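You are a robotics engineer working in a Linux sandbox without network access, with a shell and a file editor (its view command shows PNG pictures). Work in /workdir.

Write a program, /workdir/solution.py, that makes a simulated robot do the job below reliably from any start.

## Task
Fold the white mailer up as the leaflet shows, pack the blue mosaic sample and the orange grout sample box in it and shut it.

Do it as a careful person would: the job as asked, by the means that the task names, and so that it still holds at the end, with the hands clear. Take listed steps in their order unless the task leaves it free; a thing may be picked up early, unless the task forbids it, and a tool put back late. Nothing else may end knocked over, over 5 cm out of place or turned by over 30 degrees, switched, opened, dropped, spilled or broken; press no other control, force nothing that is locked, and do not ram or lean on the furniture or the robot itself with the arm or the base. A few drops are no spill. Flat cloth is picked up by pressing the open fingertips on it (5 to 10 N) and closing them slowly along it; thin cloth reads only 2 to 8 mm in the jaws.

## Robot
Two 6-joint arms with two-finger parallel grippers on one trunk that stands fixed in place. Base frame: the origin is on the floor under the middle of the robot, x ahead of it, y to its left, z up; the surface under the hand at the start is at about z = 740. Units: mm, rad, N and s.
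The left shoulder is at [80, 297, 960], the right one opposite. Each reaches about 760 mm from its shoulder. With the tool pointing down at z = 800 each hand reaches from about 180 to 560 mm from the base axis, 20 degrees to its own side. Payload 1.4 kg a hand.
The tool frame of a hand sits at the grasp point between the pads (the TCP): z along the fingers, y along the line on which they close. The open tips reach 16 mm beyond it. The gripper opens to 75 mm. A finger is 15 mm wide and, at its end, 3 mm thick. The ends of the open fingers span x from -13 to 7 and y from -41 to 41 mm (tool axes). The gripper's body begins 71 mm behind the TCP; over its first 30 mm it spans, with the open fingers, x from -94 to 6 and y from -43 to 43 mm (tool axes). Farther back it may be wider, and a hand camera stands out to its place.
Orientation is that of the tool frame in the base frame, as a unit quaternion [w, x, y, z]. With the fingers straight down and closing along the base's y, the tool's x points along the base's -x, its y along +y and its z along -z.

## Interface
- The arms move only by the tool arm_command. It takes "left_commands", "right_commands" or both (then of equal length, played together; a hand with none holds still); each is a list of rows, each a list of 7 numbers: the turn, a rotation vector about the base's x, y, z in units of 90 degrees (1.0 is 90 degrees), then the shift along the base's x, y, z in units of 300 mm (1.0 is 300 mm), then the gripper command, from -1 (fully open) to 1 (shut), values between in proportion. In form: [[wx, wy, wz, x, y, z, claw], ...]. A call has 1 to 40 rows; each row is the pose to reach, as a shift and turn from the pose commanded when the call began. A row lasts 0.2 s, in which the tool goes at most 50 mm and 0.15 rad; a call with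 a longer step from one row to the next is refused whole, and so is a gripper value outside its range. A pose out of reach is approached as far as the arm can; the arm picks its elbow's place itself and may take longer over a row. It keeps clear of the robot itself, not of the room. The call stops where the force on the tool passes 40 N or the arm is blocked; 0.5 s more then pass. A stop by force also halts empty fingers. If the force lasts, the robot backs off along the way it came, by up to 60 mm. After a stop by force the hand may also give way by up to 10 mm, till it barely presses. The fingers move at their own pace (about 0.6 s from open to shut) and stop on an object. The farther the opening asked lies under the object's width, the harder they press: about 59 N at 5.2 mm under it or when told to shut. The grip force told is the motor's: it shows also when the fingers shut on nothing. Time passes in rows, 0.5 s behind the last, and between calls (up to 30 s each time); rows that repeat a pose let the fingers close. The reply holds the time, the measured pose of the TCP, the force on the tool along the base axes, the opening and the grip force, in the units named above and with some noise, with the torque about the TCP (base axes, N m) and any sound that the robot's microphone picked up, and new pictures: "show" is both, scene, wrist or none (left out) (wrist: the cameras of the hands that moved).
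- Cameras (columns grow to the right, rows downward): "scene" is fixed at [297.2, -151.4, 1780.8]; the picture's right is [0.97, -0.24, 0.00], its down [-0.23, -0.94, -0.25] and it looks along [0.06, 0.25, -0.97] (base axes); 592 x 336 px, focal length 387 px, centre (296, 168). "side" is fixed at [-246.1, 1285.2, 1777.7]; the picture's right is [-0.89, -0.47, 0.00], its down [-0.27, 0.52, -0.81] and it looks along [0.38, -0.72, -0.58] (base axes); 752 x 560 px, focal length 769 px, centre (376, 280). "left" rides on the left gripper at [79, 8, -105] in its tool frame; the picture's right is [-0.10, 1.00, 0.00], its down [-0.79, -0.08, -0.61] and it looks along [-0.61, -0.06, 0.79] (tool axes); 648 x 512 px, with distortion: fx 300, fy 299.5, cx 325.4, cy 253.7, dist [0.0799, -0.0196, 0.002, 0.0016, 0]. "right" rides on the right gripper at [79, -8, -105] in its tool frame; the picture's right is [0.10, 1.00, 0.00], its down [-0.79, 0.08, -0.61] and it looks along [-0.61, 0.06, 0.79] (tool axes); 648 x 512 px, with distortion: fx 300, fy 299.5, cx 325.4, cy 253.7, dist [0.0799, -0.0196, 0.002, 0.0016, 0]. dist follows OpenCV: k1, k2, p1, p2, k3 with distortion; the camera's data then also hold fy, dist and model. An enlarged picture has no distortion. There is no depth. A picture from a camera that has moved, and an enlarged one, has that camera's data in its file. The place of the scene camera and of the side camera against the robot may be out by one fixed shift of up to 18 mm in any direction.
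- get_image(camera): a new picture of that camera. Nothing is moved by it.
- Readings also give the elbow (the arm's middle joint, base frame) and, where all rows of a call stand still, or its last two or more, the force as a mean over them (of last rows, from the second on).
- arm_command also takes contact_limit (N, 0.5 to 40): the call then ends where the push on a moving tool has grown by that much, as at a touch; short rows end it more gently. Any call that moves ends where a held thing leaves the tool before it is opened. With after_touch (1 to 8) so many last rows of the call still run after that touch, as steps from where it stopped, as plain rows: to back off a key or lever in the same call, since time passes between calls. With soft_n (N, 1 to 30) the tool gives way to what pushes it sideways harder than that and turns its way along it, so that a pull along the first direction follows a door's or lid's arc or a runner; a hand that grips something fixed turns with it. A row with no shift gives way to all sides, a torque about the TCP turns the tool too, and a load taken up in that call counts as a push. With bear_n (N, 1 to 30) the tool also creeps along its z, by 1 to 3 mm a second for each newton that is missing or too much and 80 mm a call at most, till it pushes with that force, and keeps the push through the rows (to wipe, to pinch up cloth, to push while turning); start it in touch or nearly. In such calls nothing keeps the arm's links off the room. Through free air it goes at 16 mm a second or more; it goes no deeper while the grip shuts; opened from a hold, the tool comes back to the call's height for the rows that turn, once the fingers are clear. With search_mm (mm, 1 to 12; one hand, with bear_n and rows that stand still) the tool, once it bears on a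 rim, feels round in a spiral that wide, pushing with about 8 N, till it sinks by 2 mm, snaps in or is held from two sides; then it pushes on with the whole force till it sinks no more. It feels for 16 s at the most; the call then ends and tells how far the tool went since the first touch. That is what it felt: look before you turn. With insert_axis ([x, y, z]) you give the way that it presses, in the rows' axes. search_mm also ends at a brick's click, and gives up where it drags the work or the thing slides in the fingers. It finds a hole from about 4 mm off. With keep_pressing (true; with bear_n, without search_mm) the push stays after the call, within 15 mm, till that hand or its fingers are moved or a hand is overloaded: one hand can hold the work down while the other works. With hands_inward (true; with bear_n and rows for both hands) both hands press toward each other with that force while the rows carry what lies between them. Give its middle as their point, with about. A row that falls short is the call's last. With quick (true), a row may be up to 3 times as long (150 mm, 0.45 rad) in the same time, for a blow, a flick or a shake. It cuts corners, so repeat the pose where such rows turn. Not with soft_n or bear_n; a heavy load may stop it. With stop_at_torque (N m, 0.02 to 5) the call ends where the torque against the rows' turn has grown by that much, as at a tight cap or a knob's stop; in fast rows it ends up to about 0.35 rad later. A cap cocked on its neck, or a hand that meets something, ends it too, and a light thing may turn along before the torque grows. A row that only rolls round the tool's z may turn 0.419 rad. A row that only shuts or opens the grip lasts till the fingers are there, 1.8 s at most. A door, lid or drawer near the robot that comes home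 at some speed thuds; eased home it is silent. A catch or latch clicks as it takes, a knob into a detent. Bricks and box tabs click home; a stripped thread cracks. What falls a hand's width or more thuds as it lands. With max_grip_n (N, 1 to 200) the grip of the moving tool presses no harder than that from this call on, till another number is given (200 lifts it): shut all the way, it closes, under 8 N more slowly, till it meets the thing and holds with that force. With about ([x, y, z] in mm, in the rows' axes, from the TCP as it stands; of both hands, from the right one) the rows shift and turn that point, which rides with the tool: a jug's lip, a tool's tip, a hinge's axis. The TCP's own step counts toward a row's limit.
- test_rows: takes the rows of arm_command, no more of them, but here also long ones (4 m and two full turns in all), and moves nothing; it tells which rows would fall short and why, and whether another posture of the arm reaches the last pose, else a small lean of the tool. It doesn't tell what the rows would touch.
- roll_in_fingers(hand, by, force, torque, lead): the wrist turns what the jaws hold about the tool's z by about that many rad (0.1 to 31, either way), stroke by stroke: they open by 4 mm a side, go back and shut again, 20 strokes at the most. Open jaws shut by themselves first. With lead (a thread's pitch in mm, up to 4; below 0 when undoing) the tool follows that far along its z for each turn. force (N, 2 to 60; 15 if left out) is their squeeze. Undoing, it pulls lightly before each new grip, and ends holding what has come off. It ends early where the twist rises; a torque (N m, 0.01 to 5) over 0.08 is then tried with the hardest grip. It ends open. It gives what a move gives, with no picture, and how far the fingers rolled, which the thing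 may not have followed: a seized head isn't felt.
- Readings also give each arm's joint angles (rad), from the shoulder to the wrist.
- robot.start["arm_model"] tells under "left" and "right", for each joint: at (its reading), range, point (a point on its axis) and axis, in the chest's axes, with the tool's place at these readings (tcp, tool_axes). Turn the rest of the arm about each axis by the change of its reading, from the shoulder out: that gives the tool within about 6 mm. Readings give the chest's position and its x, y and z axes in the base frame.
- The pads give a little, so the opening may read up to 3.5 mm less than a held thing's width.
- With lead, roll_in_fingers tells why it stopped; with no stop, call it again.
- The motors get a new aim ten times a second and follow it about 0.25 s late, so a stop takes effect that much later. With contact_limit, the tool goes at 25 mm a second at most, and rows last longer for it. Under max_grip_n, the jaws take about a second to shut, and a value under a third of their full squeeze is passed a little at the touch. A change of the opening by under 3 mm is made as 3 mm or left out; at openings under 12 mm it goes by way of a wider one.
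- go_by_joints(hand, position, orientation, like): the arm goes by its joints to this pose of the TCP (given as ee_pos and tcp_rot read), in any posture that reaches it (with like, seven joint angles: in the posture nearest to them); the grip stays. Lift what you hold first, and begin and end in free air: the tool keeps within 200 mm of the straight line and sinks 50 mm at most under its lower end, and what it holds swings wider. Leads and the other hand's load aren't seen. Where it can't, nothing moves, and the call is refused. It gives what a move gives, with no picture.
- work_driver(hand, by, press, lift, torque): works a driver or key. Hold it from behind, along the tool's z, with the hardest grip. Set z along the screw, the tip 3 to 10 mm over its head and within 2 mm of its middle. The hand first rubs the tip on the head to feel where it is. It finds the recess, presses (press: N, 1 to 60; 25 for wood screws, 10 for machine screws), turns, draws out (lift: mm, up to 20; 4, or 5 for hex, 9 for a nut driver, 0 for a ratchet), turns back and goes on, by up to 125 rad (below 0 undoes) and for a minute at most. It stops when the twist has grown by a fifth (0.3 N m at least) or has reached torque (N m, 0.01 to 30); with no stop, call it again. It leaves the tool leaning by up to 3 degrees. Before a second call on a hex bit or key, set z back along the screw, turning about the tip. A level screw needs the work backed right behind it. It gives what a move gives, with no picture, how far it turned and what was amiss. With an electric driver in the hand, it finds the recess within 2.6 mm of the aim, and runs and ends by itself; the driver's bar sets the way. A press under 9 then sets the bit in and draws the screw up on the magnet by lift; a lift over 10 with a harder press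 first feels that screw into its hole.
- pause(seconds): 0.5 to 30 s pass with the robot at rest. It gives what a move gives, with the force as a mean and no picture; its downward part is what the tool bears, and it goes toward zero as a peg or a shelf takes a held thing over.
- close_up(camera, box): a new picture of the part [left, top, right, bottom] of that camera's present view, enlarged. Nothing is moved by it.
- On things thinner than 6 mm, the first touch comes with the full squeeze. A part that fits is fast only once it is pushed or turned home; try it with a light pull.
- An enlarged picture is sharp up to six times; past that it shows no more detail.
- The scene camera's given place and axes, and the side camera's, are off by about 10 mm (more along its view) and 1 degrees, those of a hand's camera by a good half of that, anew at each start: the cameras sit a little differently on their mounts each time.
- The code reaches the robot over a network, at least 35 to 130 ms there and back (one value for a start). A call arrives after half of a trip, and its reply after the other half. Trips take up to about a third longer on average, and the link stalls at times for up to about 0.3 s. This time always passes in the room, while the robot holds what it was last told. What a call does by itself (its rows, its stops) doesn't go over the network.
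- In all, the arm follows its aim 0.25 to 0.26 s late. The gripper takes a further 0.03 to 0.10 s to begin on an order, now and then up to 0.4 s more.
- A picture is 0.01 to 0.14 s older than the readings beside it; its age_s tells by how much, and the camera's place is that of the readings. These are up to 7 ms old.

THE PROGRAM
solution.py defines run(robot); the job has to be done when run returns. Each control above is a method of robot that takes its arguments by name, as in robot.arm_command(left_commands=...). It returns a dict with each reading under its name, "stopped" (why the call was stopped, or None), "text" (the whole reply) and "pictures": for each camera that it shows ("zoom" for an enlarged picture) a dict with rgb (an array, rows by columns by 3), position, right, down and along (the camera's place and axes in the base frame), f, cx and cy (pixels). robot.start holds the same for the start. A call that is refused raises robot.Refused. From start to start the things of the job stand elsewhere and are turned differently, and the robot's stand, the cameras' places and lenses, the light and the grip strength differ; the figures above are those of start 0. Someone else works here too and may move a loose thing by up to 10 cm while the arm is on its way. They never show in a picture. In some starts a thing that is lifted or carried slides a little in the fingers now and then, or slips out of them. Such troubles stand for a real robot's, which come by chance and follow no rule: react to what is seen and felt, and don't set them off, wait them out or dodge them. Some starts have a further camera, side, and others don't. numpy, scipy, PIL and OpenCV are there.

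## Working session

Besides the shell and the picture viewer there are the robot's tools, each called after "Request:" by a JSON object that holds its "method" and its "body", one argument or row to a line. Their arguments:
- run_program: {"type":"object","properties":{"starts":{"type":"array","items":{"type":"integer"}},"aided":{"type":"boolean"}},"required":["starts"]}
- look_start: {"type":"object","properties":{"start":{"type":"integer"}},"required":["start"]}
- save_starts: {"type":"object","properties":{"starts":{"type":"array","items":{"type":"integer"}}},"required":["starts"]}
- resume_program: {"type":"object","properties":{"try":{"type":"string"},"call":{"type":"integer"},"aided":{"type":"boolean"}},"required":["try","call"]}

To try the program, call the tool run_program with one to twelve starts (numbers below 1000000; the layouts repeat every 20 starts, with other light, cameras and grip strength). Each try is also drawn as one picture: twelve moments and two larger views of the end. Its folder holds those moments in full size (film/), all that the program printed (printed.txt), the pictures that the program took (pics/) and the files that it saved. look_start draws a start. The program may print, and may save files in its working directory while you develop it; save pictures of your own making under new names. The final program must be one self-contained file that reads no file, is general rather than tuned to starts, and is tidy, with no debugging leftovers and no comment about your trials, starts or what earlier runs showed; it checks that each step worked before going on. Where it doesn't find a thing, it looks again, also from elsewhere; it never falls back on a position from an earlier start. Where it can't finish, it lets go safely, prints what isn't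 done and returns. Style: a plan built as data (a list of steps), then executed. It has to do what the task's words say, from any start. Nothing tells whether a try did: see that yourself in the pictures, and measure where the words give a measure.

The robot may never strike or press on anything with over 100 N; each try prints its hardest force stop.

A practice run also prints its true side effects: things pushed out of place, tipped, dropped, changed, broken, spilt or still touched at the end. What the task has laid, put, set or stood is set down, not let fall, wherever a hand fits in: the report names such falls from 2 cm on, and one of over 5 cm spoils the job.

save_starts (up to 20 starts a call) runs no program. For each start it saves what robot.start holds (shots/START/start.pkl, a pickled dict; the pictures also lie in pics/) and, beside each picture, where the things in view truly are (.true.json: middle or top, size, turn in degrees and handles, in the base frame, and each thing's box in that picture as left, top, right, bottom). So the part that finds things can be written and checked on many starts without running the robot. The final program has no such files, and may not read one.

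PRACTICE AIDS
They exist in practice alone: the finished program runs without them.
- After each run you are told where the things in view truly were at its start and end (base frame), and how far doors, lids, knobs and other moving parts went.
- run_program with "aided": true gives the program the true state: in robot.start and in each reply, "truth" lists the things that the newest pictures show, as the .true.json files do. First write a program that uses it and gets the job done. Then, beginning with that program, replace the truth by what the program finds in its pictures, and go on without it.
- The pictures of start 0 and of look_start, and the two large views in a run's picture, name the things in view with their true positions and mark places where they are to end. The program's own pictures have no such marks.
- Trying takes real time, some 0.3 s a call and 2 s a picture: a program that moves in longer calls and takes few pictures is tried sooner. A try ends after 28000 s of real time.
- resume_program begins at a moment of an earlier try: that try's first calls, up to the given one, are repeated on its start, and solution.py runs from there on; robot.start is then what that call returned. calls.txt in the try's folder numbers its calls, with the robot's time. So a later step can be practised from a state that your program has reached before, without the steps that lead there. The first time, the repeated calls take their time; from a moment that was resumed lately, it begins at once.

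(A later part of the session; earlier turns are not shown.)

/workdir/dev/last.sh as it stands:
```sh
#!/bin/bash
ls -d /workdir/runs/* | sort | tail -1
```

```bash
cd /workdir/dev; cat box.py job.py
```

```text
# ---------------------------------------------------------------- the mailer as hinged panels

def mailer_panels():
    """name: (parent, a point of its crease, the way from the crease to its far edge, outline on the flat blank)."""
    def band(a, b, half):
        return [(a, -half), (b, -half), (b, half), (a, half)]

    panels = {"floor": (None, (0, 0), (1, 0), band(-64, 64, 103)),
              "front": ("floor", (-64, 0), (-1, 0), band(-126.7, -64, 100)),
              "back": ("floor", (64, 0), (1, 0), band(64, 127, 100)),
              "lid": ("back", (127, 0), (1, 0), band(127, 251, 92)),
              "flap": ("lid", (251, 0), (1, 0), [(251, -87.5), (296, -87.5), (309.5, -73), (309.5, 73), (296, 87.5), (251, 87.5)])}
    ear = [(70, 100), (125, 100), (122.5, 135), (110.2, 159.5), (70, 159.5)]
    wing = [(129.5, 92), (245, 92), (227.5, 146), (183, 146), (165.8, 136.3), (147.5, 122.6), (135.2, 109.5)]
    for side, s in (("left", 1), ("right", -1)):
        for name, parent, crease, outline in (
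                ("front ear", "front", 100, [(-x, y) for x, y in ear]), ("back ear", "back", 100, ear), ("wing", "lid", 92, wing),
                ("outer", "floor", 103, [(-65.5, 103), (65.5, 103), (65.5, 166), (-65.5, 166)]),
                ("top", side + " outer", 166, [(-62, 166), (62, 166), (62, 173), (-62, 173)]),
                ("inner", side + " top", 173, [(-61.5, 173), (61.5, 173), (58.2, 233.6), (-58.2, 233.6)])):
            panels[side + " " + name] = (parent, (0, s * crease), (0, s), [(x, s * y) for x, y in outline])
    return panels


PANELS = mailer_panels()
UP, DOWN = vec(0, 0, 1), vec(0, 0, -1)


def folded(angles):
    """Each panel's turn and shift from the flat blank, in the mailer's frame."""
    frames = {"floor": (np.eye(3), np.zeros(3))}
    for name, (parent, point, way, _) in PANELS.items():
        if parent:
            R0, t0 = frames[parent]
            R, p = rot(cross(vec(*way, 0), UP) * math.radians(angles.get(name, 0))), vec(*point, 1.5)
            frames[name] = R0 @ R, t0 + R0 @ (p - R @ p)
    return frames


def half_planes(outline):
    P = np.array(outline, float)
    N = (np.roll(P, -1, 0) - P)[:, ::-1] * [1, -1]
    N *= np.sign(((P - P.mean(0)) * N).sum(1))[:, None] / np.linalg.norm(N, axis=1)[:, None]
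    return N, (N * P).sum(1)


BORDERS = {name: half_planes(panel[3]) for name, panel in PANELS.items()}


def panel_distance(name, frame_, points):
    Q = (points - frame_[1]) @ frame_[0]
    N, d = BORDERS[name]
    beside, above = (Q[:, :2] @ N.T - d).max(1), np.abs(Q[:, 2] - 1.5) - 1.5
    return np.hypot(np.maximum(beside, 0), np.maximum(above, 0)) + np.minimum(np.maximum(beside, above), 0)


# ---------------------------------------------------------------- the robot as balls

def beads(a, b, radius, count):
    return np.column_stack([np.linspace(a, b, count), np.full(count, radius)])


def finger_balls():
    balls = []
    for depth in (1.5, 4, 7, 10, 14, 18, 23, 28, 34, 41, 49, 58, 68):
        r = np.interp(depth, (0, 16, 36, 56, 66), (3, 6, 12, 22, 27)) / 2
        back = np.interp(depth, (0, 16, 36, 51, 66), (-6, -20, -41, -58, -96))
        balls.append(beads((back + r, r, -depth), (6 - r, r, -depth), r, math.ceil((6 - back) / r / 1.7)))
    return np.vstack(balls)


FINGER = finger_balls()
PALM = np.vstack([beads((-82, y, -96), (-6, y, -96), 14, 5) for y in (-30, -10, 10, 30)]
                 + [beads((-44, 0, -125), (-44, 0, -200), 29, 5), beads((0, 0, -134), (65, 0, -134), 7, 6)])


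def fingers(gap):
    finger = FINGER + [0, gap / 2, 0, 0]
    return np.vstack([finger, finger * [1, -1, 1, 1]])


def arm_balls(side, q, gap):
    """Balls (x, y, z, radius) that fill the hand and the arm; the two fingers come first."""
    tip, R, P, A = chain(side, q)
    tool = np.vstack([fingers(gap), PALM, [85, 8 if side == "left" else -8, -134, 22]])
    tool[:, :3] = tip + tool[:, :3] @ R.T
    return np.vstack([tool, beads(P[4] - 20 * A[4], P[4] + 65 * A[4], 30, 5),
                      beads(P[3], 0.6 * P[3] + 0.4 * P[4] + 40 * A[4], 32, 3), beads(P[3], P[2], 32, 9)])


def block_distance(points, low, high):
    d = np.maximum(vec(*low) - points, points - vec(*high))
    return np.linalg.norm(np.maximum(d, 0), axis=1) + np.minimum(d.max(1), 0)


def trunk_room(balls):
    return block_distance(balls[:, :3], (-100, -450, 795), (160, 450, 860)) - balls[:, 3] - 15


class Mailer:
    """Where the mailer lies (x, y, heading), how far each crease is folded, and how far its left side is tilted up."""

    def __init__(self, place, angles=(), tilt=0.0):
        self.place, self.angles, self.tilt = np.array(place, float), {**dict.fromkeys(PANELS, 0.0), **dict(angles)}, tilt

    def but(self, angles=(), **changes):
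        return Mailer(**{**vars(self), **changes, "angles": {**self.angles, **dict(angles)}})

    def way(self, *v):
        return rz(self.place[2]) @ vec(*v)

    def at(self, *p):
        return vec(*self.place[:2], TABLE) + self.way(*p)

    def locate(self, point):
        return (point - self.at(0, 0, 0)) @ rz(self.place[2])

    def axes(self, x, y, spin):
        """Tool axes: the wrist leans x degrees toward the lid and y to the left; the camera is turned by spin from the lid's side."""
        return rz(self.place[2]) @ ry(x) @ rx(-y) @ frame(DOWN, (cosd(spin), sind(spin), 0))

    def frames(self):
        B, T, edge = rz(self.place[2]), rx(self.tilt), vec(0, -103 * np.sign(self.tilt), 1.5)
        return {name: (B @ T @ R, self.at(*(edge + T @ (t - edge)))) for name, (R, t) in folded(self.angles).items()}


class Crease:
    """Places and tool axes round a panel's crease; angles count from the panel lying flat."""

    def __init__(self, mailer, name):
        parent, point, way, outline = PANELS[name]
        R, t = mailer.frames()[parent]
        self.width = ((np.array(outline) - point) @ way).max()
        self.stiffness = np.ptp(np.array(outline) @ np.abs(way[::-1])) * 0.0218
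        self.origin, self.out, self.up = R @ vec(*point, 1.5) + t, R @ vec(*way, 0), R[:, 2]
        self.along = R @ vec(abs(way[1]), abs(way[0]), 0)

    def ray(self, angle):
        return self.out * cosd(angle) + self.up * sind(angle)

    def at(self, along, radius, angle=0, above=0):
        return self.origin + along * self.along + radius * self.ray(angle) + above * self.ray(angle + 90)

    def axes(self, roll, lean, flip):
        """Jaws across the crease: square to a panel at the angle roll, leaning along the crease."""
        y, z = flip * self.ray(roll), -cosd(lean) * self.ray(roll + 90) - sind(lean) * self.along
        return np.column_stack([cross(y, z), y, z])

    def locate(self, point):
        d = point - self.origin
        return d @ self.along, d @ self.out, d @ self.up

    def angle_of(self, way):
        return (math.degrees(math.atan2(way @ self.up, way @ self.out)) + 90) % 360 - 90


# ---------------------------------------------------------------- moving among the things

OTHER = {"left": "right", "right": "left"}
SIGN = {"left": 1, "right": -1, "back": 1, "front": -1}
PARK = {"left": vec(0.9, -0.1, 1.5, 1.3, 0, 0), "right": vec(-0.9, -0.1, 1.5, 1.3, 0, 0)}
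DEPTH = np.r_[-FINGER[:, 2], -FINGER[:, 2], np.full(len(PALM) + 18, 200.0)]
NO_PUSH = np.zeros(6)


def wrench(*loads):
    """The push of forces that act at offsets from the middle of the fingertips."""
    return np.r_[sum(f for _, f in loads), sum(cross(r, f) for r, f in loads)]


class Bench(Rig):
    """The robot with what it knows of the things on the table."""

    def __init__(self, robot):
        super().__init__(robot)
        self.mailer, self.held, self.leaflet, self.board = None, None, 2000.0, None
        self.dice = np.random.default_rng(0)

    def balls(self, side, q=None, jaws=None):
        hand = self.hands[side]
        q = hand.q if q is None else q
        return arm_balls(side, q + hand.drift(q, hand.error), hand.gap if jaws is None else jaws)

    def rooms(self, side, q, jaws, frames, other, touching=()):
        """The room that each ball of an arm has to each thing."""
        balls = self.balls(side, q, jaws)
        P, r = balls[:, :3], balls[:, 3]
        rooms = {"table": P[:, 2] - TABLE - r,
                 "trunk": trunk_room(balls),
                 "leaflet": (self.leaflet - P[:, 0]) * 0.8 + (P[:, 2] - TABLE) * 0.6 - r}
        if self.board is not None:
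            rooms["samples"] = block_distance(P, self.board - (90, 70, 50), self.board + (90, 70, 0)) - r
        if other is not None:
            rooms["other arm"] = (cdist(P, other[:, :3]) - other[:, 3]).min(1) - r - 15
        for name, frame_ in frames.items():
            rooms[name] = panel_distance(name, frame_, P) - r + 1000 * (DEPTH < 200) * (name in touching)
        return rooms

    def margin(self, side, tip, R, jaws, mailer, touching=(), other=None):
        """How safely a hand can work in this pose, in mm; parts near the fingertips need less room."""
        q = self.hands[side].posture(tip, R)
        if slack(q) < 0:
            return -100 + 100 * max(slack(q), -1), "reach"
        scale, deep = np.clip(80 / DEPTH, 1, 4), DEPTH > 12
        rooms = self.rooms(side, q, jaws, mailer.frames(), other, touching)
        bend = math.pi + math.atan2(60, 245) - q[2], q[2] - 0.6
        return min((100 * min(slack(q), *bend), "reach"), *(((room * scale)[deep].min(), name) for name, room in rooms.items()))

    def choose(self, side, options, poses, touching=(), enough=18):
        """The first option whose poses (tip, axes, jaws, mailer) leave enough room, else the roomiest."""
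        best, other = (-1e9, None, None), self.balls(OTHER[side])
        for option in options:
            worst = (1e9, None)
            for pose in poses(*option):
                worst = min(worst, self.margin(side, *pose, touching, other))
                if worst[0] <= best[0]:
                    break
            if worst[0] > best[0]:
                best = (*worst, option)
            if best[0] >= enough:
                break
        if best[0] < -6:
            raise Trouble("the %s hand has no room to work (%s)" % (side, best[1]))
        self.chosen = best
        return best[2]

    def route(self, side, goal, jaws):
        """Postures that lead to the goal through free air."""
        hand, frames, other = self.hands[side], self.mailer.frames(), self.balls(OTHER[side])
        reach = vec(450, 450, 400, 260, 190, 110)

        def room(q):
            return min(r.min() for r in self.rooms(side, q, jaws, frames, other).values())

        def length(a, b):
            return np.linalg.norm((b - a) * reach)

        ends = [(q, room(q) - 2) for q in (hand.q, goal)]

        def free(a, b, wanted):
            t, total = 0.0, length(a, b) + 1e-6
            while t < 1:
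                q = a + t * (b - a)
                spare = room(q) - min(wanted, *(r + 0.03 * length(q, end) for end, r in ends))
                if spare < 0:
                    return False
                t += max(8, 0.8 * spare) / total
            return True

        for wanted in (28, 18, 10):
            if free(hand.q, goal, wanted):
                return [goal]
            shares, spreads = self.dice.uniform(-0.1, 1.1, (260, 1)), self.dice.uniform(0.1, 0.7, (260, 1))
            vias = hand.q + shares * (goal - hand.q) + spreads * (self.dice.normal(size=(260, 6)) * 0.6 + (0, -0.4, -0.5, 0, 0, 0))
            vias = sorted(np.clip(vias, Q_MIN + 0.15, Q_MAX - 0.15), key=lambda q: length(hand.q, q) + length(q, goal))
            firsts, lasts = [], []
            for q in (q for q in vias if q[2] > 0.7 and room(q) > wanted):
                first, last = free(hand.q, q, wanted), free(q, goal, wanted)
                if first and last:
                    return [q, goal]
                for way in [[q, b] for b in lasts[:6] if first] + [[a, q] for a in firsts[:6] if last]:
                    if free(*way, wanted):
                        return way + [goal]
                firsts, lasts = firsts + [q] * first, lasts + [q] * last
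        raise Trouble("the %s hand finds no free way" % side)

    def fly(self, side, tip, R, jaws, **options):
        q = self.hands[side].posture(tip, R)
        if slack(q) < 0:
            raise Trouble("the %s hand cannot reach %s" % (side, np.round(tip)))
        self.swing(side, self.route(side, q, max(jaws, self.hands[side].gap)), jaws, **options)
        self.hands[side].goal = tip, R

    def park(self, side):
        if np.abs(self.hands[side].q - PARK[side]).max() > 0.1:
            self.swing(side, self.route(side, PARK[side], self.hands[side].gap))

    def go(self, side, *stops, **options):
        self.move({side: stops}, **options)

    def wait(self, seconds):
        self.call("pause", seconds=seconds)

    def let_go(self, side, jaws, back):
        """Opens the jaws where they stand and draws the hand back by that vector."""
        self.anchor(side)
        self.go(side, (None, None, jaws, NO_PUSH), rest=2)
        hand = self.hands[side]
        tip, R = hand.goal
        ends = [(tip + back, rot(share * cross(R[:, 2], DOWN)) @ R) for share in (0, 0.15, 0.3, 0.5)]
        self.go(side, next((end for end in ends if slack(hand.posture(*end)) > 0.03), (tip + back / 3, R)), step=20, rest=0)

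    def carry(self, side, name):
        """Notes how the hand holds a wall, so that its readings tell where the mailer is."""
        (tip, R), (F, t) = self.hands[side].pose(), self.mailer.frames()[name]
        self.held = side, name, R.T @ F, R.T @ (t - tip)

    def feel(self):
        """Updates the mailer's place from the hand that holds it."""
        side, name, F, t = self.held
        tip, R = self.hands[side].pose()
        _, point, way, _ = PANELS[name]
        F, t, hinge, along = R @ F, tip + R @ t, vec(*point, 1.5), cross(UP, vec(*way, 0))
        heading = math.degrees(math.atan2(cross(along, F @ along)[2], along @ F @ along))
        place = vec(*(F @ hinge + t - rz(heading) @ hinge)[:2], heading)
        angle = Crease(Mailer(place), name).angle_of(F @ vec(*way, 0))
        self.mailer = self.mailer.but({name: angle} if name == "front" else {}, place=place)
        return self.mailer

    def holding(self, mailer, press=0.0):
        """The holding hand's stop for that state of the mailer, bearing on the wall's foot with press."""
        _, name, F0, t0 = self.held
        (F, t), crease = mailer.frames()[name], Crease(mailer, name)
        R = F @ F0.T
        tip = t - R @ t0
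        spring = cross(crease.out, UP) * crease.stiffness * 40 * (name == "front")
        return tip, R, None, wrench((crease.at(0.7 * crease.locate(tip)[0], 0) - tip, press * DOWN)) + np.r_[0, 0, 0, spring]
```

```bash
cd /workdir/dev; cat folds.py dev2.py x1.py
```

```text
# ---------------------------------------------------------------- folding

FLIPS = (1, -1)
CARD = 3.0
PIN = 12.0


def jaw(crease, roll, inner, gap):
    """The middle of the fingertips when the one on the crease's inner side stands at inner."""
    return inner + crease.ray(roll) * gap / 2


def pinch_ear(bench, wall):
    """Lifts the wall's left ear off the table: one fingertip pins the card, the other bears on the ear's edge."""
    side, name, along, slant, top = "left", "left %s ear" % wall, 90 * SIGN[wall], -2.5, 34
    hand, crease = bench.hands[side], Crease(bench.mailer, name)
    lean, flip = bench.choose(side, product((0, -10, 10, -20, 20), FLIPS), lambda lean, flip: [
        (jaw(crease, a, crease.at(along, -3, 0, 3), 66), crease.axes(a, lean, flip), 66, bench.mailer) for a in (slant, top)], PANELS)

    def stop(inner, roll, gap, jaws=None, pin=0.0, rest=0.0, pull=0.0):
        half = crease.ray(roll) * gap / 2
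        return inner + half, crease.axes(roll, lean, flip), jaws, wrench((-half, pin * DOWN), (half, rest * DOWN - pull * crease.out))

    def inner():
        return hand.pose()[0] - crease.ray(slant) * hand.gap / 2

    bench.fly(side, *stop(crease.at(along, -3, 0, 45), slant, 66)[:2], 66)
    bench.go(side, stop(crease.at(along, -3, 0, 9), slant, 66))
    bench.settle(side, within=0.8)
    if not bench.touch(side, DOWN, 15, 4):
        raise Trouble("the blank was not felt")
    bench.go(side, stop(inner(), slant, 66, None, 22, 3))
    while hand.grip < 2 and hand.jaws > 55:
        bench.go(side, (None, None, hand.jaws - 3.2), rest=3)
    bench.go(side, (None, None, None, stop(inner(), slant, 62, None, 24, 2, 6)[3]))
    if hand.grip < 10:
        bench.go(side, (None, None, hand.jaws - 3.2), rest=3)
    bench.note("squeeze", side)
    pivot = inner()
    bench.go(side, *[stop(pivot, a, hand.gap, None, 22, -0.5, 6) for a in range(1, top + 1, 3)], turn=1.6)
    bench.note("rolled", side)
    bench.wait(3)
    bench.let_go(side, WIDE, 40 * crease.ray(top + 60))
    bench.look({name: 17})
    if bench.mailer.angles[name] < 9:
        raise Trouble("the ear did not come up")


def raise_wall(bench, wall, top, place):
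    """Takes the raised ear by its edges and turns the wall up with it; on the way the blank slides to place."""
    side, along, slant, start = "left", 127, -3.0, bench.mailer
    hand, far = bench.hands[side], max(0, place[0] - start.place[0]) * (wall == "back")
    carry = 22 + far / 7
    share = [(slant, 0), (12, 0), (22, 0.3 if far > 40 else 0), (carry + 1, 1), (top, 1)]
    course = [(a, np.interp(a, *zip(*share))) for a in np.arange(slant, 22, 4)]
    course += [(np.interp(t, [s for _, s in share[2:4]], [22, carry + 1]), t) for t in np.linspace(share[2][1], 1, 8)]
    course += [(a, 1) for a in np.linspace(carry + 1, top, 8)[1:]]

    def stage(roll, t):
        mailer = start.but({wall: roll - slant}, place=start.place + t * (place - start.place))
        return Crease(mailer, wall), mailer

    def poses(lean, flip):
        for roll, t in course[::-4]:
            crease, mailer = stage(roll, t)
            yield crease.at(along, 33, roll - slant, 3), crease.axes(roll, lean, flip), 56, mailer

    lean, flip = bench.choose(side, product((0, 10, -10, 20, -20), FLIPS), poses, (wall, "left %s ear" % wall, "left outer", "left wing"))
    crease = Crease(start, wall)
    R = crease.axes(slant, lean, flip)
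    bench.fly(side, crease.at(along, 32, 0, 55), R, 70)
    bench.go(side, (crease.at(along, 32, 0, 9), R))
    bench.settle(side)
    if not bench.touch(side, DOWN, 15, 4):
        raise Trouble("the blank was not felt")
    height = crease.locate(hand.pose()[0])[2]
    bench.go(side, (crease.at(along, 32.5, 0, height), R, 0, 3 * DOWN), rest=3, max_grip_n=50)
    bench.note("edge grip", side)
    if not 51 < hand.gap < 58:
        raise Trouble("the ear is not between the fingers")
    _, radius, height = crease.locate(hand.pose()[0])
    stops = []
    for roll, t in course[1:]:
        crease, _ = stage(roll, t)
        stops.append((crease.at(along, radius, roll - slant, height), crease.axes(roll, lean, flip), None,
                      wrench((-30 * crease.ray(roll), (1.5 + 4 * max(0, roll - carry) / 40) * DOWN))))
    bench.go(side, *stops, step=8, turn=3)
    bench.settle(side, within=2)
    bench.note("raised", side)
    bench.mailer = stage(top, 1)[1]
    bench.look(moved=12)
    if bench.mailer.angles[wall] < 0.8 * top:
        raise Trouble("the %s wall did not come up" % wall)


def pin_floor(bench):
    """Holds the floor down with the left hand's fingertips."""
    side, mailer = "left", bench.mailer
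    spot = mailer.at(-25, 10, CARD)
    option = bench.choose(side, product((-25, -15, -35), (15, 30), (180, 225)), lambda *option: [
        (spot, mailer.axes(*option), 0, mailer.but({"back": a})) for a in (mailer.angles["back"], 108)], ("floor",))
    bench.fly(side, spot + 40 * UP, mailer.axes(*option), 0)
    bench.go(side, (spot + 5 * UP,), (spot, None, None, 15 * DOWN), step=20)


def bend_back_wall(bench):
    """Takes the lid by its wing and bends the back wall so far over that it stands upright by itself afterwards."""
    side, hand, now = "right", bench.hands["right"], bench.mailer.angles["back"]
    crease = Crease(bench.mailer, "back")
    along, radius, lean = bench.choose(side, [(-106, 103, -69), (-108, 100, -66), (-108, 110, -72), (-100, 100, -72)], lambda along, radius, lean: [
        (crease.at(along, radius, a), crease.axes(a - 90, lean, -1), CARD, bench.mailer.but({"back": a})) for a in (now, 149)],
        ("lid", "right wing"), 14)
    tip, R = crease.at(along, radius, now), crease.axes(now - 90, lean, -1)
    bench.fly(side, tip - 62 * R[:, 2], R, 34)
    bench.go(side, (tip,), step=20)
    bench.settle(side)
    bench.go(side, (None, None, 0), rest=3, max_grip_n=200)
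    bench.note("wing grip", side)
    bench.truth("gripped", ["scene"])
    if hand.gap < 1:
        raise Trouble("the wing is not between the fingers")
    along, *way = crease.locate(hand.pose()[0])
    radius = math.hypot(*way)
    bench.let_go("left", WIDE, 50 * unit(0.25 * UP - bench.hands["left"].pose()[1][:, 2]))
    pin_floor(bench)
    bench.look(moved=15)
    crease = Crease(bench.mailer, "back")

    def stop(angle, torque, lid=0):
        hinge, across = crease.at(-90, 63, angle), torque / 63
        tip = crease.at(along, 63, angle) + (radius - 63) * crease.ray(angle + lid)
        down = np.interp(angle, (70, 95, 110, 130, 150), (1, 6, 2 * across, 0.9 * across, 0.45 * across))
        return tip, crease.axes(angle + lid - 90, lean, -1), None, wrench((hinge - tip, across * crease.ray(angle + 90) - down * crease.ray(angle)))

    def bending(angle):
        return 1.75 * angle + 75 + 38 * max(0, angle - 136)

    for a in (62, 75, 90, 104):
        bench.go(side, stop(a, bending(a)), step=10, turn=4)
        bench.note("bend %d" % a, side); bench.truth("", ["scene"])
    bench.let_go("left", 0, bench.mailer.way(-50, 130, 60))
    bench.park("left")
    for a in (115, 127, 138, 144, 149):
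        bench.go(side, stop(a, bending(a)), step=10, turn=4)
        bench.note("bend %d" % a, side); bench.truth("", ["scene"])
    bench.wait(6)
    bench.truth("held", ["scene"])
    bench.go(side, *[stop(a, 4.4 * (a - 88), -5 * (a < 95)) for a in range(140, 89, -10)], step=10, turn=4)
    bench.note("back", side); bench.truth("", ["scene"])
    bench.let_go(side, 30, -62 * hand.pose()[1][:, 2])
    bench.look({"back": 87, "lid": -4})


def take_wall(bench, side):
    """Takes the front wall by its faces; the other hand then lets go."""
    hand, mailer, s = bench.hands[side], bench.mailer, SIGN[side]
    crease, now = Crease(mailer, "front"), mailer.angles["front"]
    options = product((66, 72, 60), (15, 20, 10), (-1,)) if side == "left" else product((-68, -62), (-40, -30, -50), FLIPS)
    along, lean, flip = bench.choose(side, options, lambda along, lean, flip: [
        (crease.at(along, 36, a) - back * crease.axes(a - 90, lean, flip)[:, 2], crease.axes(a - 90, lean, flip), jaws, mailer.but({"front": a}))
        for a, jaws, back in [(now, 28, 0), (now, 28, 50), (90, CARD, 0)]], ("front", "right front ear"), 11)
    tip, R = crease.at(along, 36, now), crease.axes(now - 90, lean, flip)
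    bench.fly(side, tip - 50 * R[:, 2], R, 28)
    bench.go(side, (tip,), step=20)
    bench.settle(side)
    bench.go(side, (None, None, 0), rest=3, max_grip_n=50)
    bench.note("face grip", side)
    if hand.gap < 1:
        raise Trouble("the front wall is not between the fingers")
    tip, R = hand.goal = hand.pose()
    now = crease.angle_of(R[:, 1] * np.sign(R[:, 1] @ crease.ray(now + 90))) - 90
    shift = -(tip - crease.origin) @ crease.ray(now + 90) / sind(now)
    bench.mailer = mailer.but({"front": now}, place=mailer.place + shift * crease.out * (1, 1, 0))
    bench.carry(side, "front")
    bench.go(side, bench.holding(bench.mailer, 3))
    helper = bench.hands[OTHER[side]]
    bench.let_go(helper.side, min(helper.gap + 20, WIDE), 50 * unit(0.25 * UP - helper.pose()[1][:, 2]))
    bench.note("taken %.0f shift %.1f" % (now, shift), side)


def slide(bench, place, angle=None):
    """Slides the floor to place while the held front wall turns to that angle; then bears down so that the floor stays there."""
    side, start = bench.held[0], bench.feel()
    hand, first = bench.hands[side], start.angles["front"]
    stages = [start.but({"front": first + t * ((angle or first) - first)}, place=start.place + t * (place - start.place)) for t in np.linspace(0, 1, 9)]
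    bench.go(side, *[bench.holding(stage, 3) for stage in stages], step=12, turn=4)
    bench.settle(side, within=2)
    for _ in range(3):
        height = hand.pose()[0][2]
        hand.goal, hand.way = (hand.pose()[0], hand.goal[1]), np.zeros(6)
        bench.go(side, (None, None, None, bench.holding(stages[-1], PIN)[3]))
        if hand.pose()[0][2] > height - 1.5:
            break
    hand.goal = hand.pose()[0], hand.goal[1]
    bench.feel()
    bench.carry(*bench.held[:2])
    bench.note("pinned", side)


def tip_on(mailer, name, along, radius, R):
    """Where the shut fingertips stand when they touch the panel's outer face there."""
    crease, angle = Crease(mailer, name), mailer.angles[name]
    way, balls = crease.ray(angle + 90), fingers(0)
    balls = balls[balls[:, 2] > -5]
    return crease.at(along, radius, angle, -CARD / 2) - way * (balls[:, :3] @ R.T @ way + balls[:, 3]).max()


def folding(mailer, name, lever):
    """The force that folds the panel on, at that distance from its crease."""
    crease, angle = Crease(mailer, name), mailer.angles[name]
    return crease.ray(angle + 90) * crease.stiffness * (0.4 * max(angle, 0) + 17) / lever


EAR_LEANS = {"left back ear": {0: (-10, 32, 247), 105: (-15, 30, 247), 150: (-42, 30, 247)},
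             "left front ear": {0: (12, 30, 265)},
             "right back ear": {0: (5, -58, 190), 105: (-45, -45, 135), 145: (-45, -30, 112)},
             "right front ear": {0: (-25, -45, 270), 105: (0, -45, 247), 145: (0, -32, 228)}}


def fold_ear(bench, side, wall):
    """Pushes an ear in by its foot, so far that it springs back only to square."""
    mailer, name = bench.feel(), "%s %s ear" % (side, wall)
    first, leans = mailer.angles[name], EAR_LEANS[name]

    def stop(angle, *change):
        stage = mailer.but({name: angle})
        R = mailer.axes(*[np.interp(angle, list(leans), lean) + c for lean, c in zip(zip(*leans.values()), change)])
        height = np.interp(angle, (0, 95, 150), (17, 27, 14))
        return tip_on(stage, name, SIGN[wall] * (64 + height), 42, R), R, 0, folding(stage, name, 42), stage

    def entry(*change):
        tip, R = stop(first, *change)[:2]
        tip = tip - 11 * Crease(mailer, name).ray(first + 90)
        return tip - 50 * R[:, 2], tip, R

    angles = [first + 10, 35, 60, 85, 105, 122, 138, 150, 155]
    change = bench.choose(side, product((0, 7, -7), (0, 7, -7), (0, 12, -12)), lambda *change: [
        (tip, R, 0, stage) for tip, R, _, _, stage in (stop(a, *change) for a in angles[::-1])]
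        + [(tip, entry(*change)[2], 0, mailer) for tip in entry(*change)[:2]], (name,), 14)
    above, behind, R = entry(*change)
    bench.fly(side, above, R, 0)
    bench.go(side, (behind,), step=20, rest=0)
    bench.track(side, [stop(a, *change)[:4] for a in angles], 2, step=12)
    bench.truth("ear", ["scene"])
    bench.wait(5)
    bench.go(side, *[(*stop(a, *change)[:3], NO_PUSH) for a in (135, 115, 95)], step=12, rest=0)
    bench.let_go(side, 0, -75 * stop(95, *change)[1][:, 2])
    bench.look({name: 91})
    if bench.mailer.angles[name] < 72:
        raise Trouble("the %s does not stay in" % name)


def stand_back_wall(bench):
    """Presses the left back ear down by its top edge, which draws the back wall upright."""
    side, name, mailer = "left", "left back ear", bench.feel()
    first, last = (Crease(mailer.but({"back": a}), name).at(123, 28, mailer.angles[name]) for a in (mailer.angles["back"], 93))
    R = mailer.axes(*bench.choose(side, product((-20, -27), (0, 8), (270, 260)), lambda *option: [
        (last, mailer.axes(*option), 0, mailer.but({"back": 93}))], (name,), 14))
    bench.fly(side, first + 25 * UP, R, 0)
    bench.go(side, (first + 4 * UP,), step=20)
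    bench.settle(side)
    bench.go(side, (first, None, None, DOWN), (last, None, None, mailer.way(-1.2, 0, -3)), step=4, rest=2)
    bench.note("stood", side); bench.truth("stood", ["scene"])
    bench.let_go(side, 0, mailer.way(-12, 0, 40))
    bench.look({"back": 89})
    if bench.mailer.angles["back"] < 84:
        raise Trouble("the back wall does not stand upright")


def roll_side(bench, side):
    """Gets under the tilted side and sweeps it up; then one finger backs the outer wall and the other rolls the inner wall in."""
    holder, hand, s = OTHER[side], bench.hands[side], SIGN[side]
    parts = outer, top, inner, *_ = [side + " " + name for name in ("outer", "top", "inner", "front ear", "back ear")]

    def stop(rise, curl, along, lean, flip):
        share = np.interp(curl, (0, 24, 111, 158, 180), (0, 12, 99, 99, 67))
        stage = bench.mailer.but({outer: rise, top: share, inner: curl - share}, tilt=0)
        crease = Crease(stage, outer)
        upper = Crease(stage, inner).at(along, np.interp(curl, (100, 150), (41, 47)), curl - share, -3.5)
        if curl < 50:
            roll, gap, backing = -56, np.interp(rise, (30, 80), (0, 70)), 0
            force = unit(folding(stage, inner, 1)) * np.linalg.norm(folding(stage, outer, 100))
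        else:
            _, out, up = crease.locate(upper)
            roll = np.interp(curl, (125, 155, 180), (0, 9, 5)) - math.degrees(math.atan2(max(0, up - 38), 3 - out))
            gap = (3 - out) / cosd(roll) + max(0, sind(roll)) * (64 - up) - CARD
            force = unit(folding(stage, inner, 1)) * np.interp(curl, (50, 110, 160), (1.8, 3.3, 3.8))
            backing = np.interp(curl, (50, 140), (1.5, 3.5))
        half = crease.ray(roll) * (gap + CARD) / 2
        return upper + half, crease.axes(roll, lean, flip), gap, wrench((-half, force), (half, -backing * crease.out)), stage

    def entry(along, lean, flip):
        crease = Crease(flat, outer)
        return [(crease.at(along, out, 0, up), crease.axes(-56, lean, flip), 0) for out, up in ((160, 60), (140, 37), (99, 35))]

    course = [(rise, 0.3 * rise) for rise in (28, 41, 54, 66, 78, 90)] + [(90, curl) for curl in (40, 55, 70, 85, 100, 115, 130, 145, 158)]
    flat = bench.feel()
    bench.go(holder, bench.holding(flat), bench.holding(flat.but(tilt=13 * s)), step=5, turn=2)
    bench.settle(holder)
    flat = bench.feel()
    option = bench.choose(side, product((-8, -2), (-29, -33, -36), (s,)), lambda *option: [(*pose, flat) for pose in entry(*option)] + [
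        (tip, R, gap, stage) for tip, R, gap, _, stage in (stop(*key, *option) for key in course[::-2])], parts, 14)
    bench.mailer = flat.but(tilt=13 * s)
    bench.fly(side, *entry(*option)[0])
    bench.go(side, *entry(*option)[1:], step=12, rest=0)
    bench.truth("under", ["scene"])
    bench.mailer = flat
    bench.move({holder: [bench.holding(flat), bench.holding(flat, PIN)], side: [(None, None, None, UP)]}, step=5, turn=2)
    bench.feel()
    bench.track(side, [stop(*key, *option)[:4] for key in course], 2, step=12)
    tip, R, _, _, stage = stop(90, 180, *option)
    bench.go(side, (tip, R, 0, NO_PUSH), step=20, rest=5, max_grip_n=20)
    bench.note("closed", side); bench.truth("closed", ["scene"])
    bench.go(side, (hand.pose()[0], Crease(stage, outer).axes(0, *option[1:]), None, 18 * DOWN), rest=2)
    bench.note("pressed", side); bench.truth("pressed", ["scene"])
    bench.go(side, (None, None, None, 3 * DOWN), rest=3, max_grip_n=200)
    bench.mailer = stage.but({top: 90, inner: 90})
    bench.note("clamped", side); bench.truth("clamped", ["scene"])
    if hand.gap > 11.5:
        raise Trouble("the %s inner wall is not down" % side)


def hold_side(bench, side):
    """Leaves the mailer to the hand that has just rolled that side; the other hand lets go."""
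    hand, helper = bench.hands[side], bench.hands[OTHER[side]]
    bench.let_go(helper.side, 28, -60 * helper.pose()[1][:, 2])
    bench.anchor(side)
    tip, R = hand.goal
    across = R[:, 1] * np.sign(R[:, 1] @ bench.mailer.way(0, 1, 0))
    heading = math.degrees(math.atan2(-across[0], across[1]))
    foot = rz(heading) @ vec(bench.mailer.locate(tip)[0], SIGN[side] * 99.6, 0)
    bench.mailer = bench.mailer.but(place=(*(tip - foot)[:2], heading))
    bench.carry(side, side + " outer")
    bench.note("holds", side); bench.truth("holds", ["scene"])


import pickle, base64, zlib, builtins, traceback
np.set_printoptions(precision=1,suppress=True,linewidth=190)
def print(*a,**k):
    with open('out.txt','a') as f: builtins.print(*a,file=f)
KEYS={'front wall':'front','back wall':'back','lid':'lid','tuck flap':'flap','lid flap':'flap','flap':'flap'}
for _s in('left','right'): KEYS.update({_s+' front ear':_s+' front ear',_s+' back ear':_s+' back ear',_s+' outer wall':_s+' outer',_s+' wall top':_s+' top',_s+' inner wall':_s+' inner',_s+' lid wing':_s+' wing'})
def short(angles): return ' '.join(''.join(w[0] for w in k.split()).upper()+('l' if k=='flap' else '')+'=%.1f'%v for k,v in sorted(angles.items()) if abs(v)>2)
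class Dev(BASE if 'BASE' in globals() else Bench):
    n=0; pics=False
    def call(s,name,**a):
        r=Rig.call(s,name,**a); s.n+=1
        if name in('arm_command','pause'):
            odd=[l for l in r['text'].split('\n') if l and not l.startswith(('left_','right_','t:','chest','left joints','right joints','stops so far'))]
            if odd: print('TEXT',s.n,odd,r['stopped'],r['left_ft_force'],r['right_ft_force'])
        return r
    def choose(s,side,*a,**k):
        o=Bench.choose(s,side,*a,**k); print('   choose',side,'%.0f'%s.chosen[0],s.chosen[1:]); return o
    def note(s,tag,side):
        x=s.hands[side]; p,R=x.pose(); B=rz(s.mailer.place[2])
        print(s.n,'  ',tag,side[0],'tip',B.T@(p-s.mailer.at(0,0,0)),'err',B.T@(p-x.goal[0]),'rot',np.degrees(B.T@rotvec(R@x.goal[1].T)),'F',B.T@x.felt(),'gap',x.gap,'grip',x.grip)
    verbose=False
    def peek(s):
        if s.verbose: s.truth('',['scene'])
    def zoom(s,cam,P,mm):
        c=s.views[cam]; Q=(P-c['position'])@axes_of(c); u,v=project(c,Q); H,W=c['shape'][:2]; b=min(H/2,c['f']*mm/Q[2]/2); a=b*W/H
        u=np.clip(u,a,W-a); v=np.clip(v,b,H-b)
        return s.call('close_up',camera=cam,box=[int(u-a),int(v-b),int(u+a),int(v+b)])
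    def truth(s,tag='',cams=None,mm=430):
        if 'MOCK' in globals(): return
        T={}; s.shots={}
        for cam in cams or list(s.views):
            r=s.zoom(cam,s.mailer.at(30,0,70),mm); T.update({t['name']:t for t in r.get('truth',[])}); s.shots[cam]=r['pictures'].get('zoom')
        ang={KEYS.get(n[13:],n):t['now'] for n,t in T.items() if 'now' in t}; m=T.get('white mailer'); place=None; s.T=T
        if m:
            place=vec(*m['centre'][:2],m['yaw']+90); f=Mailer((0,0,0),{**s.mailer.angles,**ang}).frames(); A=[];Bs=[]
            for n,t in T.items():
                k=KEYS.get(n[13:]); mid={'front':(-95.4,0),'back':(95.5,0),'lid':(189,0),'outer':(0,134.5),'top':(0,169.5),'inner':(0,204)}.get(k and k.split()[-1])
                if mid and abs(ang.get(k,0))<3: A.append((f[k][0]@vec(mid[0],mid[1]*(-1 if 'right' in k else 1),1.5)+f[k][1])[:2]); Bs.append(t['centre'][:2])
            if len(A)>=2:
                A=np.array(A+[(0,0)]); Bs=np.array(Bs+[m['centre'][:2]]); a=A-A.mean(0); b=Bs-Bs.mean(0); yaw=np.degrees(np.arctan2((a[:,0]*b[:,1]-a[:,1]*b[:,0]).sum(),(a*b).sum()))
                if abs(yaw-place[2])<1: place[2]=yaw
            if not hasattr(s,'bias'): s.bias=s.mailer.place-place
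            place=place+s.bias
        print(s.n,'t=%.0f'%s.reply.get('t',0),tag,'box',place,'off',None if m is None else (place-s.mailer.place,m['centre'][2],m['tilt']),short(ang))
        return place,ang
    def look(s,expect=(),moved=4):
        s.mailer=s.mailer.but(expect)
        if 'MOCK' in globals(): return
        prior=s.mailer; place,ang=s.truth('look',list(s.views))
        s.mailer=s.mailer.but(ang,place=s.mailer.place if place is None else place)
        if getattr(s,'held',None): s.carry(*s.held[:2])
        for h in s.hands: s.shots[h]=s.call('get_image',camera=h)['pictures'][h]
        pickle.dump(dict(shots=s.shots,prior=(prior.place,prior.angles),true=(s.mailer.place,s.mailer.angles),expect=dict(expect),bias=s.bias,hands={h:dict(x.__dict__) for h,x in s.hands.items()},T=s.T),open('look_%03d.pkl'%s.n,'wb'))
    def save(s,tag):
        d={k:v for k,v in s.__dict__.items() if k not in('robot','reply','hands','shots','T','dice','mailer')}; d['hands']={h:dict(x.__dict__) for h,x in s.hands.items()}; d['mailer']=(s.mailer.place,s.mailer.angles)
        pickle.dump(d,open('state_%s.pkl'%tag,'wb')); print('SAVED',tag,'call',s.n)
def dev(robot):
    if 'STATE' in globals():
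        g=Dev.__new__(Dev); d=pickle.loads(zlib.decompress(base64.b64decode(STATE))); g.__dict__.update(d); g.robot=robot; g.reply=robot.start; g.dice=np.random.default_rng(0); g.mailer=Mailer(*d['mailer'])
        for h,v in d['hands'].items():
            x=Hand.__new__(Hand); x.__dict__.update(v); g.hands[h]=x
        return g
    g=Dev(robot)
    g.views={k:{**{a:b for a,b in v.items() if a!='rgb'},'shape':v['rgb'].shape} for k,v in g.views.items()}
    T={t['name']:t for t in robot.start['truth']}; m=T['white mailer']; place=vec(*m['centre'][:2],m['yaw']+90); g.mailer=Mailer(place)
    g.leaflet=max(g.mailer.at(309,y,0)[0] for y in(-80,80))+10
    g.board=vec(*np.mean([T[n]['centre'][:2] for n in('blue mosaic sample','orange grout sample box')],0),772)
    if 'MOCK' in globals():
        g.park('right'); return g
    rng=np.random.default_rng(1); shots={h:[] for h in SHOULDER}; DN=np.diag([-1.,1,-1])
    for h,o in (('right','left'),('left','right')):
        g.park(o); x=g.hands[h]
        while len(shots[h])<8:
            p=g.mailer.at(rng.uniform(-90,90),rng.uniform(-130,130),rng.uniform(60,120))
            R=rz(np.degrees(np.arctan2(*(p-SHOULDER[h])[1::-1])))@ry(rng.uniform(-40,25))@rx(rng.uniform(-35,35))@rz(rng.uniform(-100,100))@DN
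            cam=p+R@vec(79,0,-121); al=R@vec(-0.61,0,0.79)
            if al[2]>-0.65 or g.margin(h,p,R,75,g.mailer)[0]<15: continue
            hit=rz(-g.mailer.place[2])@(cam+al*(740-cam[2])/al[2]-g.mailer.at(0,0,0))
            if abs(hit[1])>150 or not -90<hit[0]<200: continue
            g.fly(h,p,R,75,show='wrist'); sh=shot_of(x,g.reply['pictures'][h],g.mailer.place)
            if sh: shots[h].append(sh); g.mailer.place=adjust(g,{k:v for k,v in shots.items() if v},g.mailer.place)
            else: print('no fit')
        print(h,'%.2f'%x.misfit,x.error[:6]*1e3,x.error[6:9],g.mailer.place)
    g.look(); g.save('cal')
    return g
def run(robot):
    g=dev(robot)
    try: exp(g)
    except Exception as e: print(traceback.format_exc()[-500:])
def exp(g):
    def rep(t,s): g.note(t,s); _,a=g.truth('',['scene']); return a.get(s+' top',0)>76
    for s,lean,F in (('right',-33,13),('left',-29,18)):
        h=g.hands[s]; g.anchor(s); tip,R=h.goal; c=Crease(g.mailer,s+' outer'); a0,o0,u0=c.locate(tip)
        g.go(s,(None,None,14,NO_PUSH),rest=1,max_grip_n=200)
        g.go(s,(tip+6*UP,),rest=1)
        g.go(s,(None,None,0),rest=6,max_grip_n=F); rep('shut',s)
        g.anchor(s); t=h.goal[0]
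        for d in (15,22,29):
            g.go(s,(t,None,None,d*DOWN),rest=1); rep('push %d'%d,s)
            if h.pose()[0][2]<t[2]-5: break
        g.anchor(s); g.go(s,(None,None,None,2*DOWN),rest=1); g.anchor(s); g.go(s,(None,None,26,NO_PUSH),rest=2,max_grip_n=200); rep('open',s)
        if s=='right':
            g.go(s,(h.goal[0]+70*UP,),step=20); R0=c.axes(0,-20,SIGN[s]); p=c.at(a0,o0-2.5,0,67)
            g.go(s,(p+15*UP,R0,0),rest=3); g.settle(s); g.go(s,(p+3*UP,))
            for d in (6,14,24):
                g.go(s,(p,None,None,d*DOWN),rest=2); rep('roof %d'%d,s)
            g.let_go(s,0,40*UP); rep('off',s)
    g.truth('end'); g.save('i')
```

```bash
cd /workdir; cut -c1-230 runs/061_start3/out.txt | tail -30; ls runs/061_start3; cat dev/o.sh; cat runs/061_start3/printed.txt | tail -5
```

```text
360 t=0  box [403.5 230.4  17.2] off (array([1.8, 3. , 0.5]), 742.0, 0) B=85.6 F=83.3 LBE=89.9 LFE=89.9 LI=111.6 LO=90.3 LT=68.4 RBE=89.8 RFE=89.9 RI=109.5 RO=89.9 RT=69.2
361    slide r tip [  -0.1 -100.5   18.6] err [-1.4 -0.2 -8.8] rot [ 0.2  0.2 -0.1] F [-1.5 -1.8 -4.3] gap 17.9 grip 1.7
362 t=0  box [403.5 230.4  17.2] off (array([1.8, 3. , 0.5]), 741.0, 0) B=85.6 F=83.4 LBE=89.8 LFE=89.9 LI=111.7 LO=90.3 LT=68.3 RBE=89.9 RFE=89.9 RI=110.2 RO=90.3 RT=69.8
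363    slide r tip [  -4.6 -100.5   11.2] err [ -5.9  -0.2 -12. ] rot [0.2 1.2 0.1] F [-1.3 -2.2 -9.3] gap 17.8 grip 1.2
364 t=0  box [403.5 230.4  17.2] off (array([1.8, 3. , 0.5]), 741.0, 0) B=85.6 F=83.4 LBE=89.8 LFE=89.9 LI=111.7 LO=90.3 LT=68.3 RBE=90.0 RFE=89.9 RI=109.6 RO=90.3 RT=70.4
365    slide r tip [  -5.3 -101.1   10.3] err [-6.6 -0.7 -8.8] rot [-0.5  0.8  0.2] F [ -1.   -2.9 -13.3] gap 17.8 grip 0.2
366 t=0  box [403.5 230.4  17.2] off (array([1.8, 3. , 0.5]), 741.0, 0) B=85.6 F=83.4 LBE=89.8 LFE=89.9 LI=111.7 LO=90.3 LT=68.3 RBE=90.0 RFE=89.7 RI=109.6 RO=90.1 RT=70.4
367    slide r tip [  -5.1 -100.1   11.1] err [-6.4  0.2 -3.9] rot [-1.   0.7  0.3] F [ -0.2  -2.2 -15.2] gap 17.8 grip 0.1
368 t=0  box [403.5 230.4  17.2] off (array([1.8, 3. , 0.5]), 741.0, 0) B=85.6 F=83.4 LBE=89.9 LFE=89.9 LI=111.7 LO=90.3 LT=68.3 RBE=90.0 RFE=89.6 RI=109.6 RO=90.0 RT=70.4
369    open r tip [  -2.9 -101.3   15.2] err [ 2.2 -1.1  4.1] rot [-0.7 -0.8 -0.5] F [0.3 0.8 0.6] gap 29.8 grip 0.0
370 t=0  box [403.5 230.4  17.2] off (array([1.8, 3. , 0.5]), 741.0, 0) B=85.6 F=83.4 LBE=89.9 LFE=89.9 LI=111.7 LO=90.3 LT=68.3 RBE=89.6 RFE=89.6 RI=109.5 RO=89.9 RT=69.3
372    clamp r tip [  1.3 -97.3  22.9] err [-0.  -1.  -1.5] rot [-0.1  0.2  0. ] F [-0.4 -0.7  1.2] gap 8.5 grip 59.4
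373 t=0  box [403.5 230.4  17.2] off (array([1.8, 3. , 0.5]), 742.0, 0) B=85.6 F=83.4 LBE=89.9 LFE=89.9 LI=111.7 LO=90.3 LT=68.3 RBE=89.7 RFE=89.7 RI=111.5 RO=90.1 RT=68.6
375    cocked l tip [ -8.  103.6  29.1] err [-0.4 -3.  -1.4] rot [-1.4  0.2  0.9] F [-1.6  0.3  4.7] gap 18.6 grip 4.6
376 t=0  box [407.5 229.4  16.2] off (array([ 5.8,  2. , -0.5]), 743.0, 0) B=85.5 F=83.3 LBE=91.2 LFE=91.1 LI=107.2 LO=90.5 LT=68.6 RBE=89.9 RFE=90.0 RI=111.5 RO=90.4 RT=68.5
377    pushed l tip [ -9.5 106.9  29.6] err [-1.9  0.3 -0.9] rot [0.2 0.4 0.4] F [-2.   1.6  5.1] gap 18.2 grip 3.2
378 t=0  box [405.5 231.4  16.2] off (array([ 3.8,  4. , -0.5]), 742.0, 0) B=85.5 F=83.3 LBE=89.9 LFE=90.7 LI=109.3 LO=90.3 LT=68.7 RBE=89.8 RFE=89.8 RI=111.8 RO=90.2 RT=68.2
379    slide l tip [-10.5 107.8  25.8] err [-2.9  1.1 -1.6] rot [0.5 0.6 0.3] F [ 1.   2.9 -8.9] gap 18.4 grip 4.1
380 t=0  box [404.5 231.4  17.2] off (array([2.8, 4. , 0.5]), 742.0, 0) B=85.5 F=83.3 LBE=90.0 LFE=90.6 LI=109.6 LO=90.4 LT=68.7 RBE=89.6 RFE=89.6 RI=112.0 RO=90.0 RT=68.0
381    slide l tip [-11.7 108.   17.9] err [-4.2  1.3 -5.3] rot [0.3 0.7 0.5] F [-0.6  2.2 -8.4] gap 18.6 grip 4.6
382 t=0  box [404.5 231.4  17.2] off (array([2.8, 4. , 0.5]), 742.0, 0) B=85.5 F=83.3 LBE=90.6 LFE=90.7 LI=109.8 LO=90.4 LT=68.6 RBE=89.6 RFE=89.6 RI=112.0 RO=90.0 RT=68.0
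TEXT 383 ['stopped in row 2 (left hand): the held thing left the tool; the commanded pose is now the measured one'] stopped in row 2 (left hand): the held thing left the tool; the commanded pose is now the measured one [0.8, 0.0, 
384    slide l tip [-17.3 108.4  12.9] err [-9.8  1.8 -6.2] rot [-0.2  1.8 -0.2] F [-2.2  1.6 -3.5] gap 18.2 grip 3.4
385 t=0  box [402.5 232.4  17.2] off (array([0.8, 5. , 0.5]), 742.0, 0) B=85.5 F=83.3 LBE=90.0 LFE=90.5 LI=109.9 LO=90.4 LT=68.7 RBE=89.6 RFE=89.6 RI=112.0 RO=90.0 RT=68.0
386    slide l tip [-19.3 109.8   8.3] err [-11.8   3.1  -6.6] rot [ 0.6  2.5 -0.2] F [-0.4  2.6 -8.3] gap 17.9 grip 1.4
387 t=0  box [402.5 232.4  17.2] off (array([0.8, 5. , 0.5]), 742.0, 0) B=85.5 F=83.4 LBE=89.9 LFE=90.1 LI=109.5 LO=90.3 LT=70.5 RBE=89.6 RFE=89.6 RI=112.2 RO=90.0 RT=67.8
388    open l tip [-18.8 109.9  10.4] err [0.6 0.1 2.1] rot [ 0.2 -0.  -0.4] F [ 0.  -1.   1.2] gap 29.9 grip 0.2
389 t=0  box [402.5 232.4  17.2] off (array([0.8, 5. , 0.5]), 742.0, 0) B=85.5 F=83.4 LBE=89.6 LFE=89.6 LI=108.4 LO=89.8 LT=70.6 RBE=89.6 RFE=89.6 RI=112.1 RO=90.0 RT=67.9
391 t=0 end box [402.5 232.4  17.2] off (array([0.8, 5. , 0.5]), 742.0, 0) B=85.5 F=83.4 LBE=89.6 LFE=89.6 LI=108.4 LO=89.8 LT=70.6 RBE=89.6 RFE=89.6 RI=112.1 RO=90.0 RT=67.9
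SAVED i call 391
calls.txt
film
film.png
out.txt
pics
printed.txt
solution.py
state_i.pkl
#!/bin/bash
cd /workdir; cat $(dev/last.sh)/out.txt | sed 's/off (array(.*]), / /' | cut -c1-${1:-190}
```

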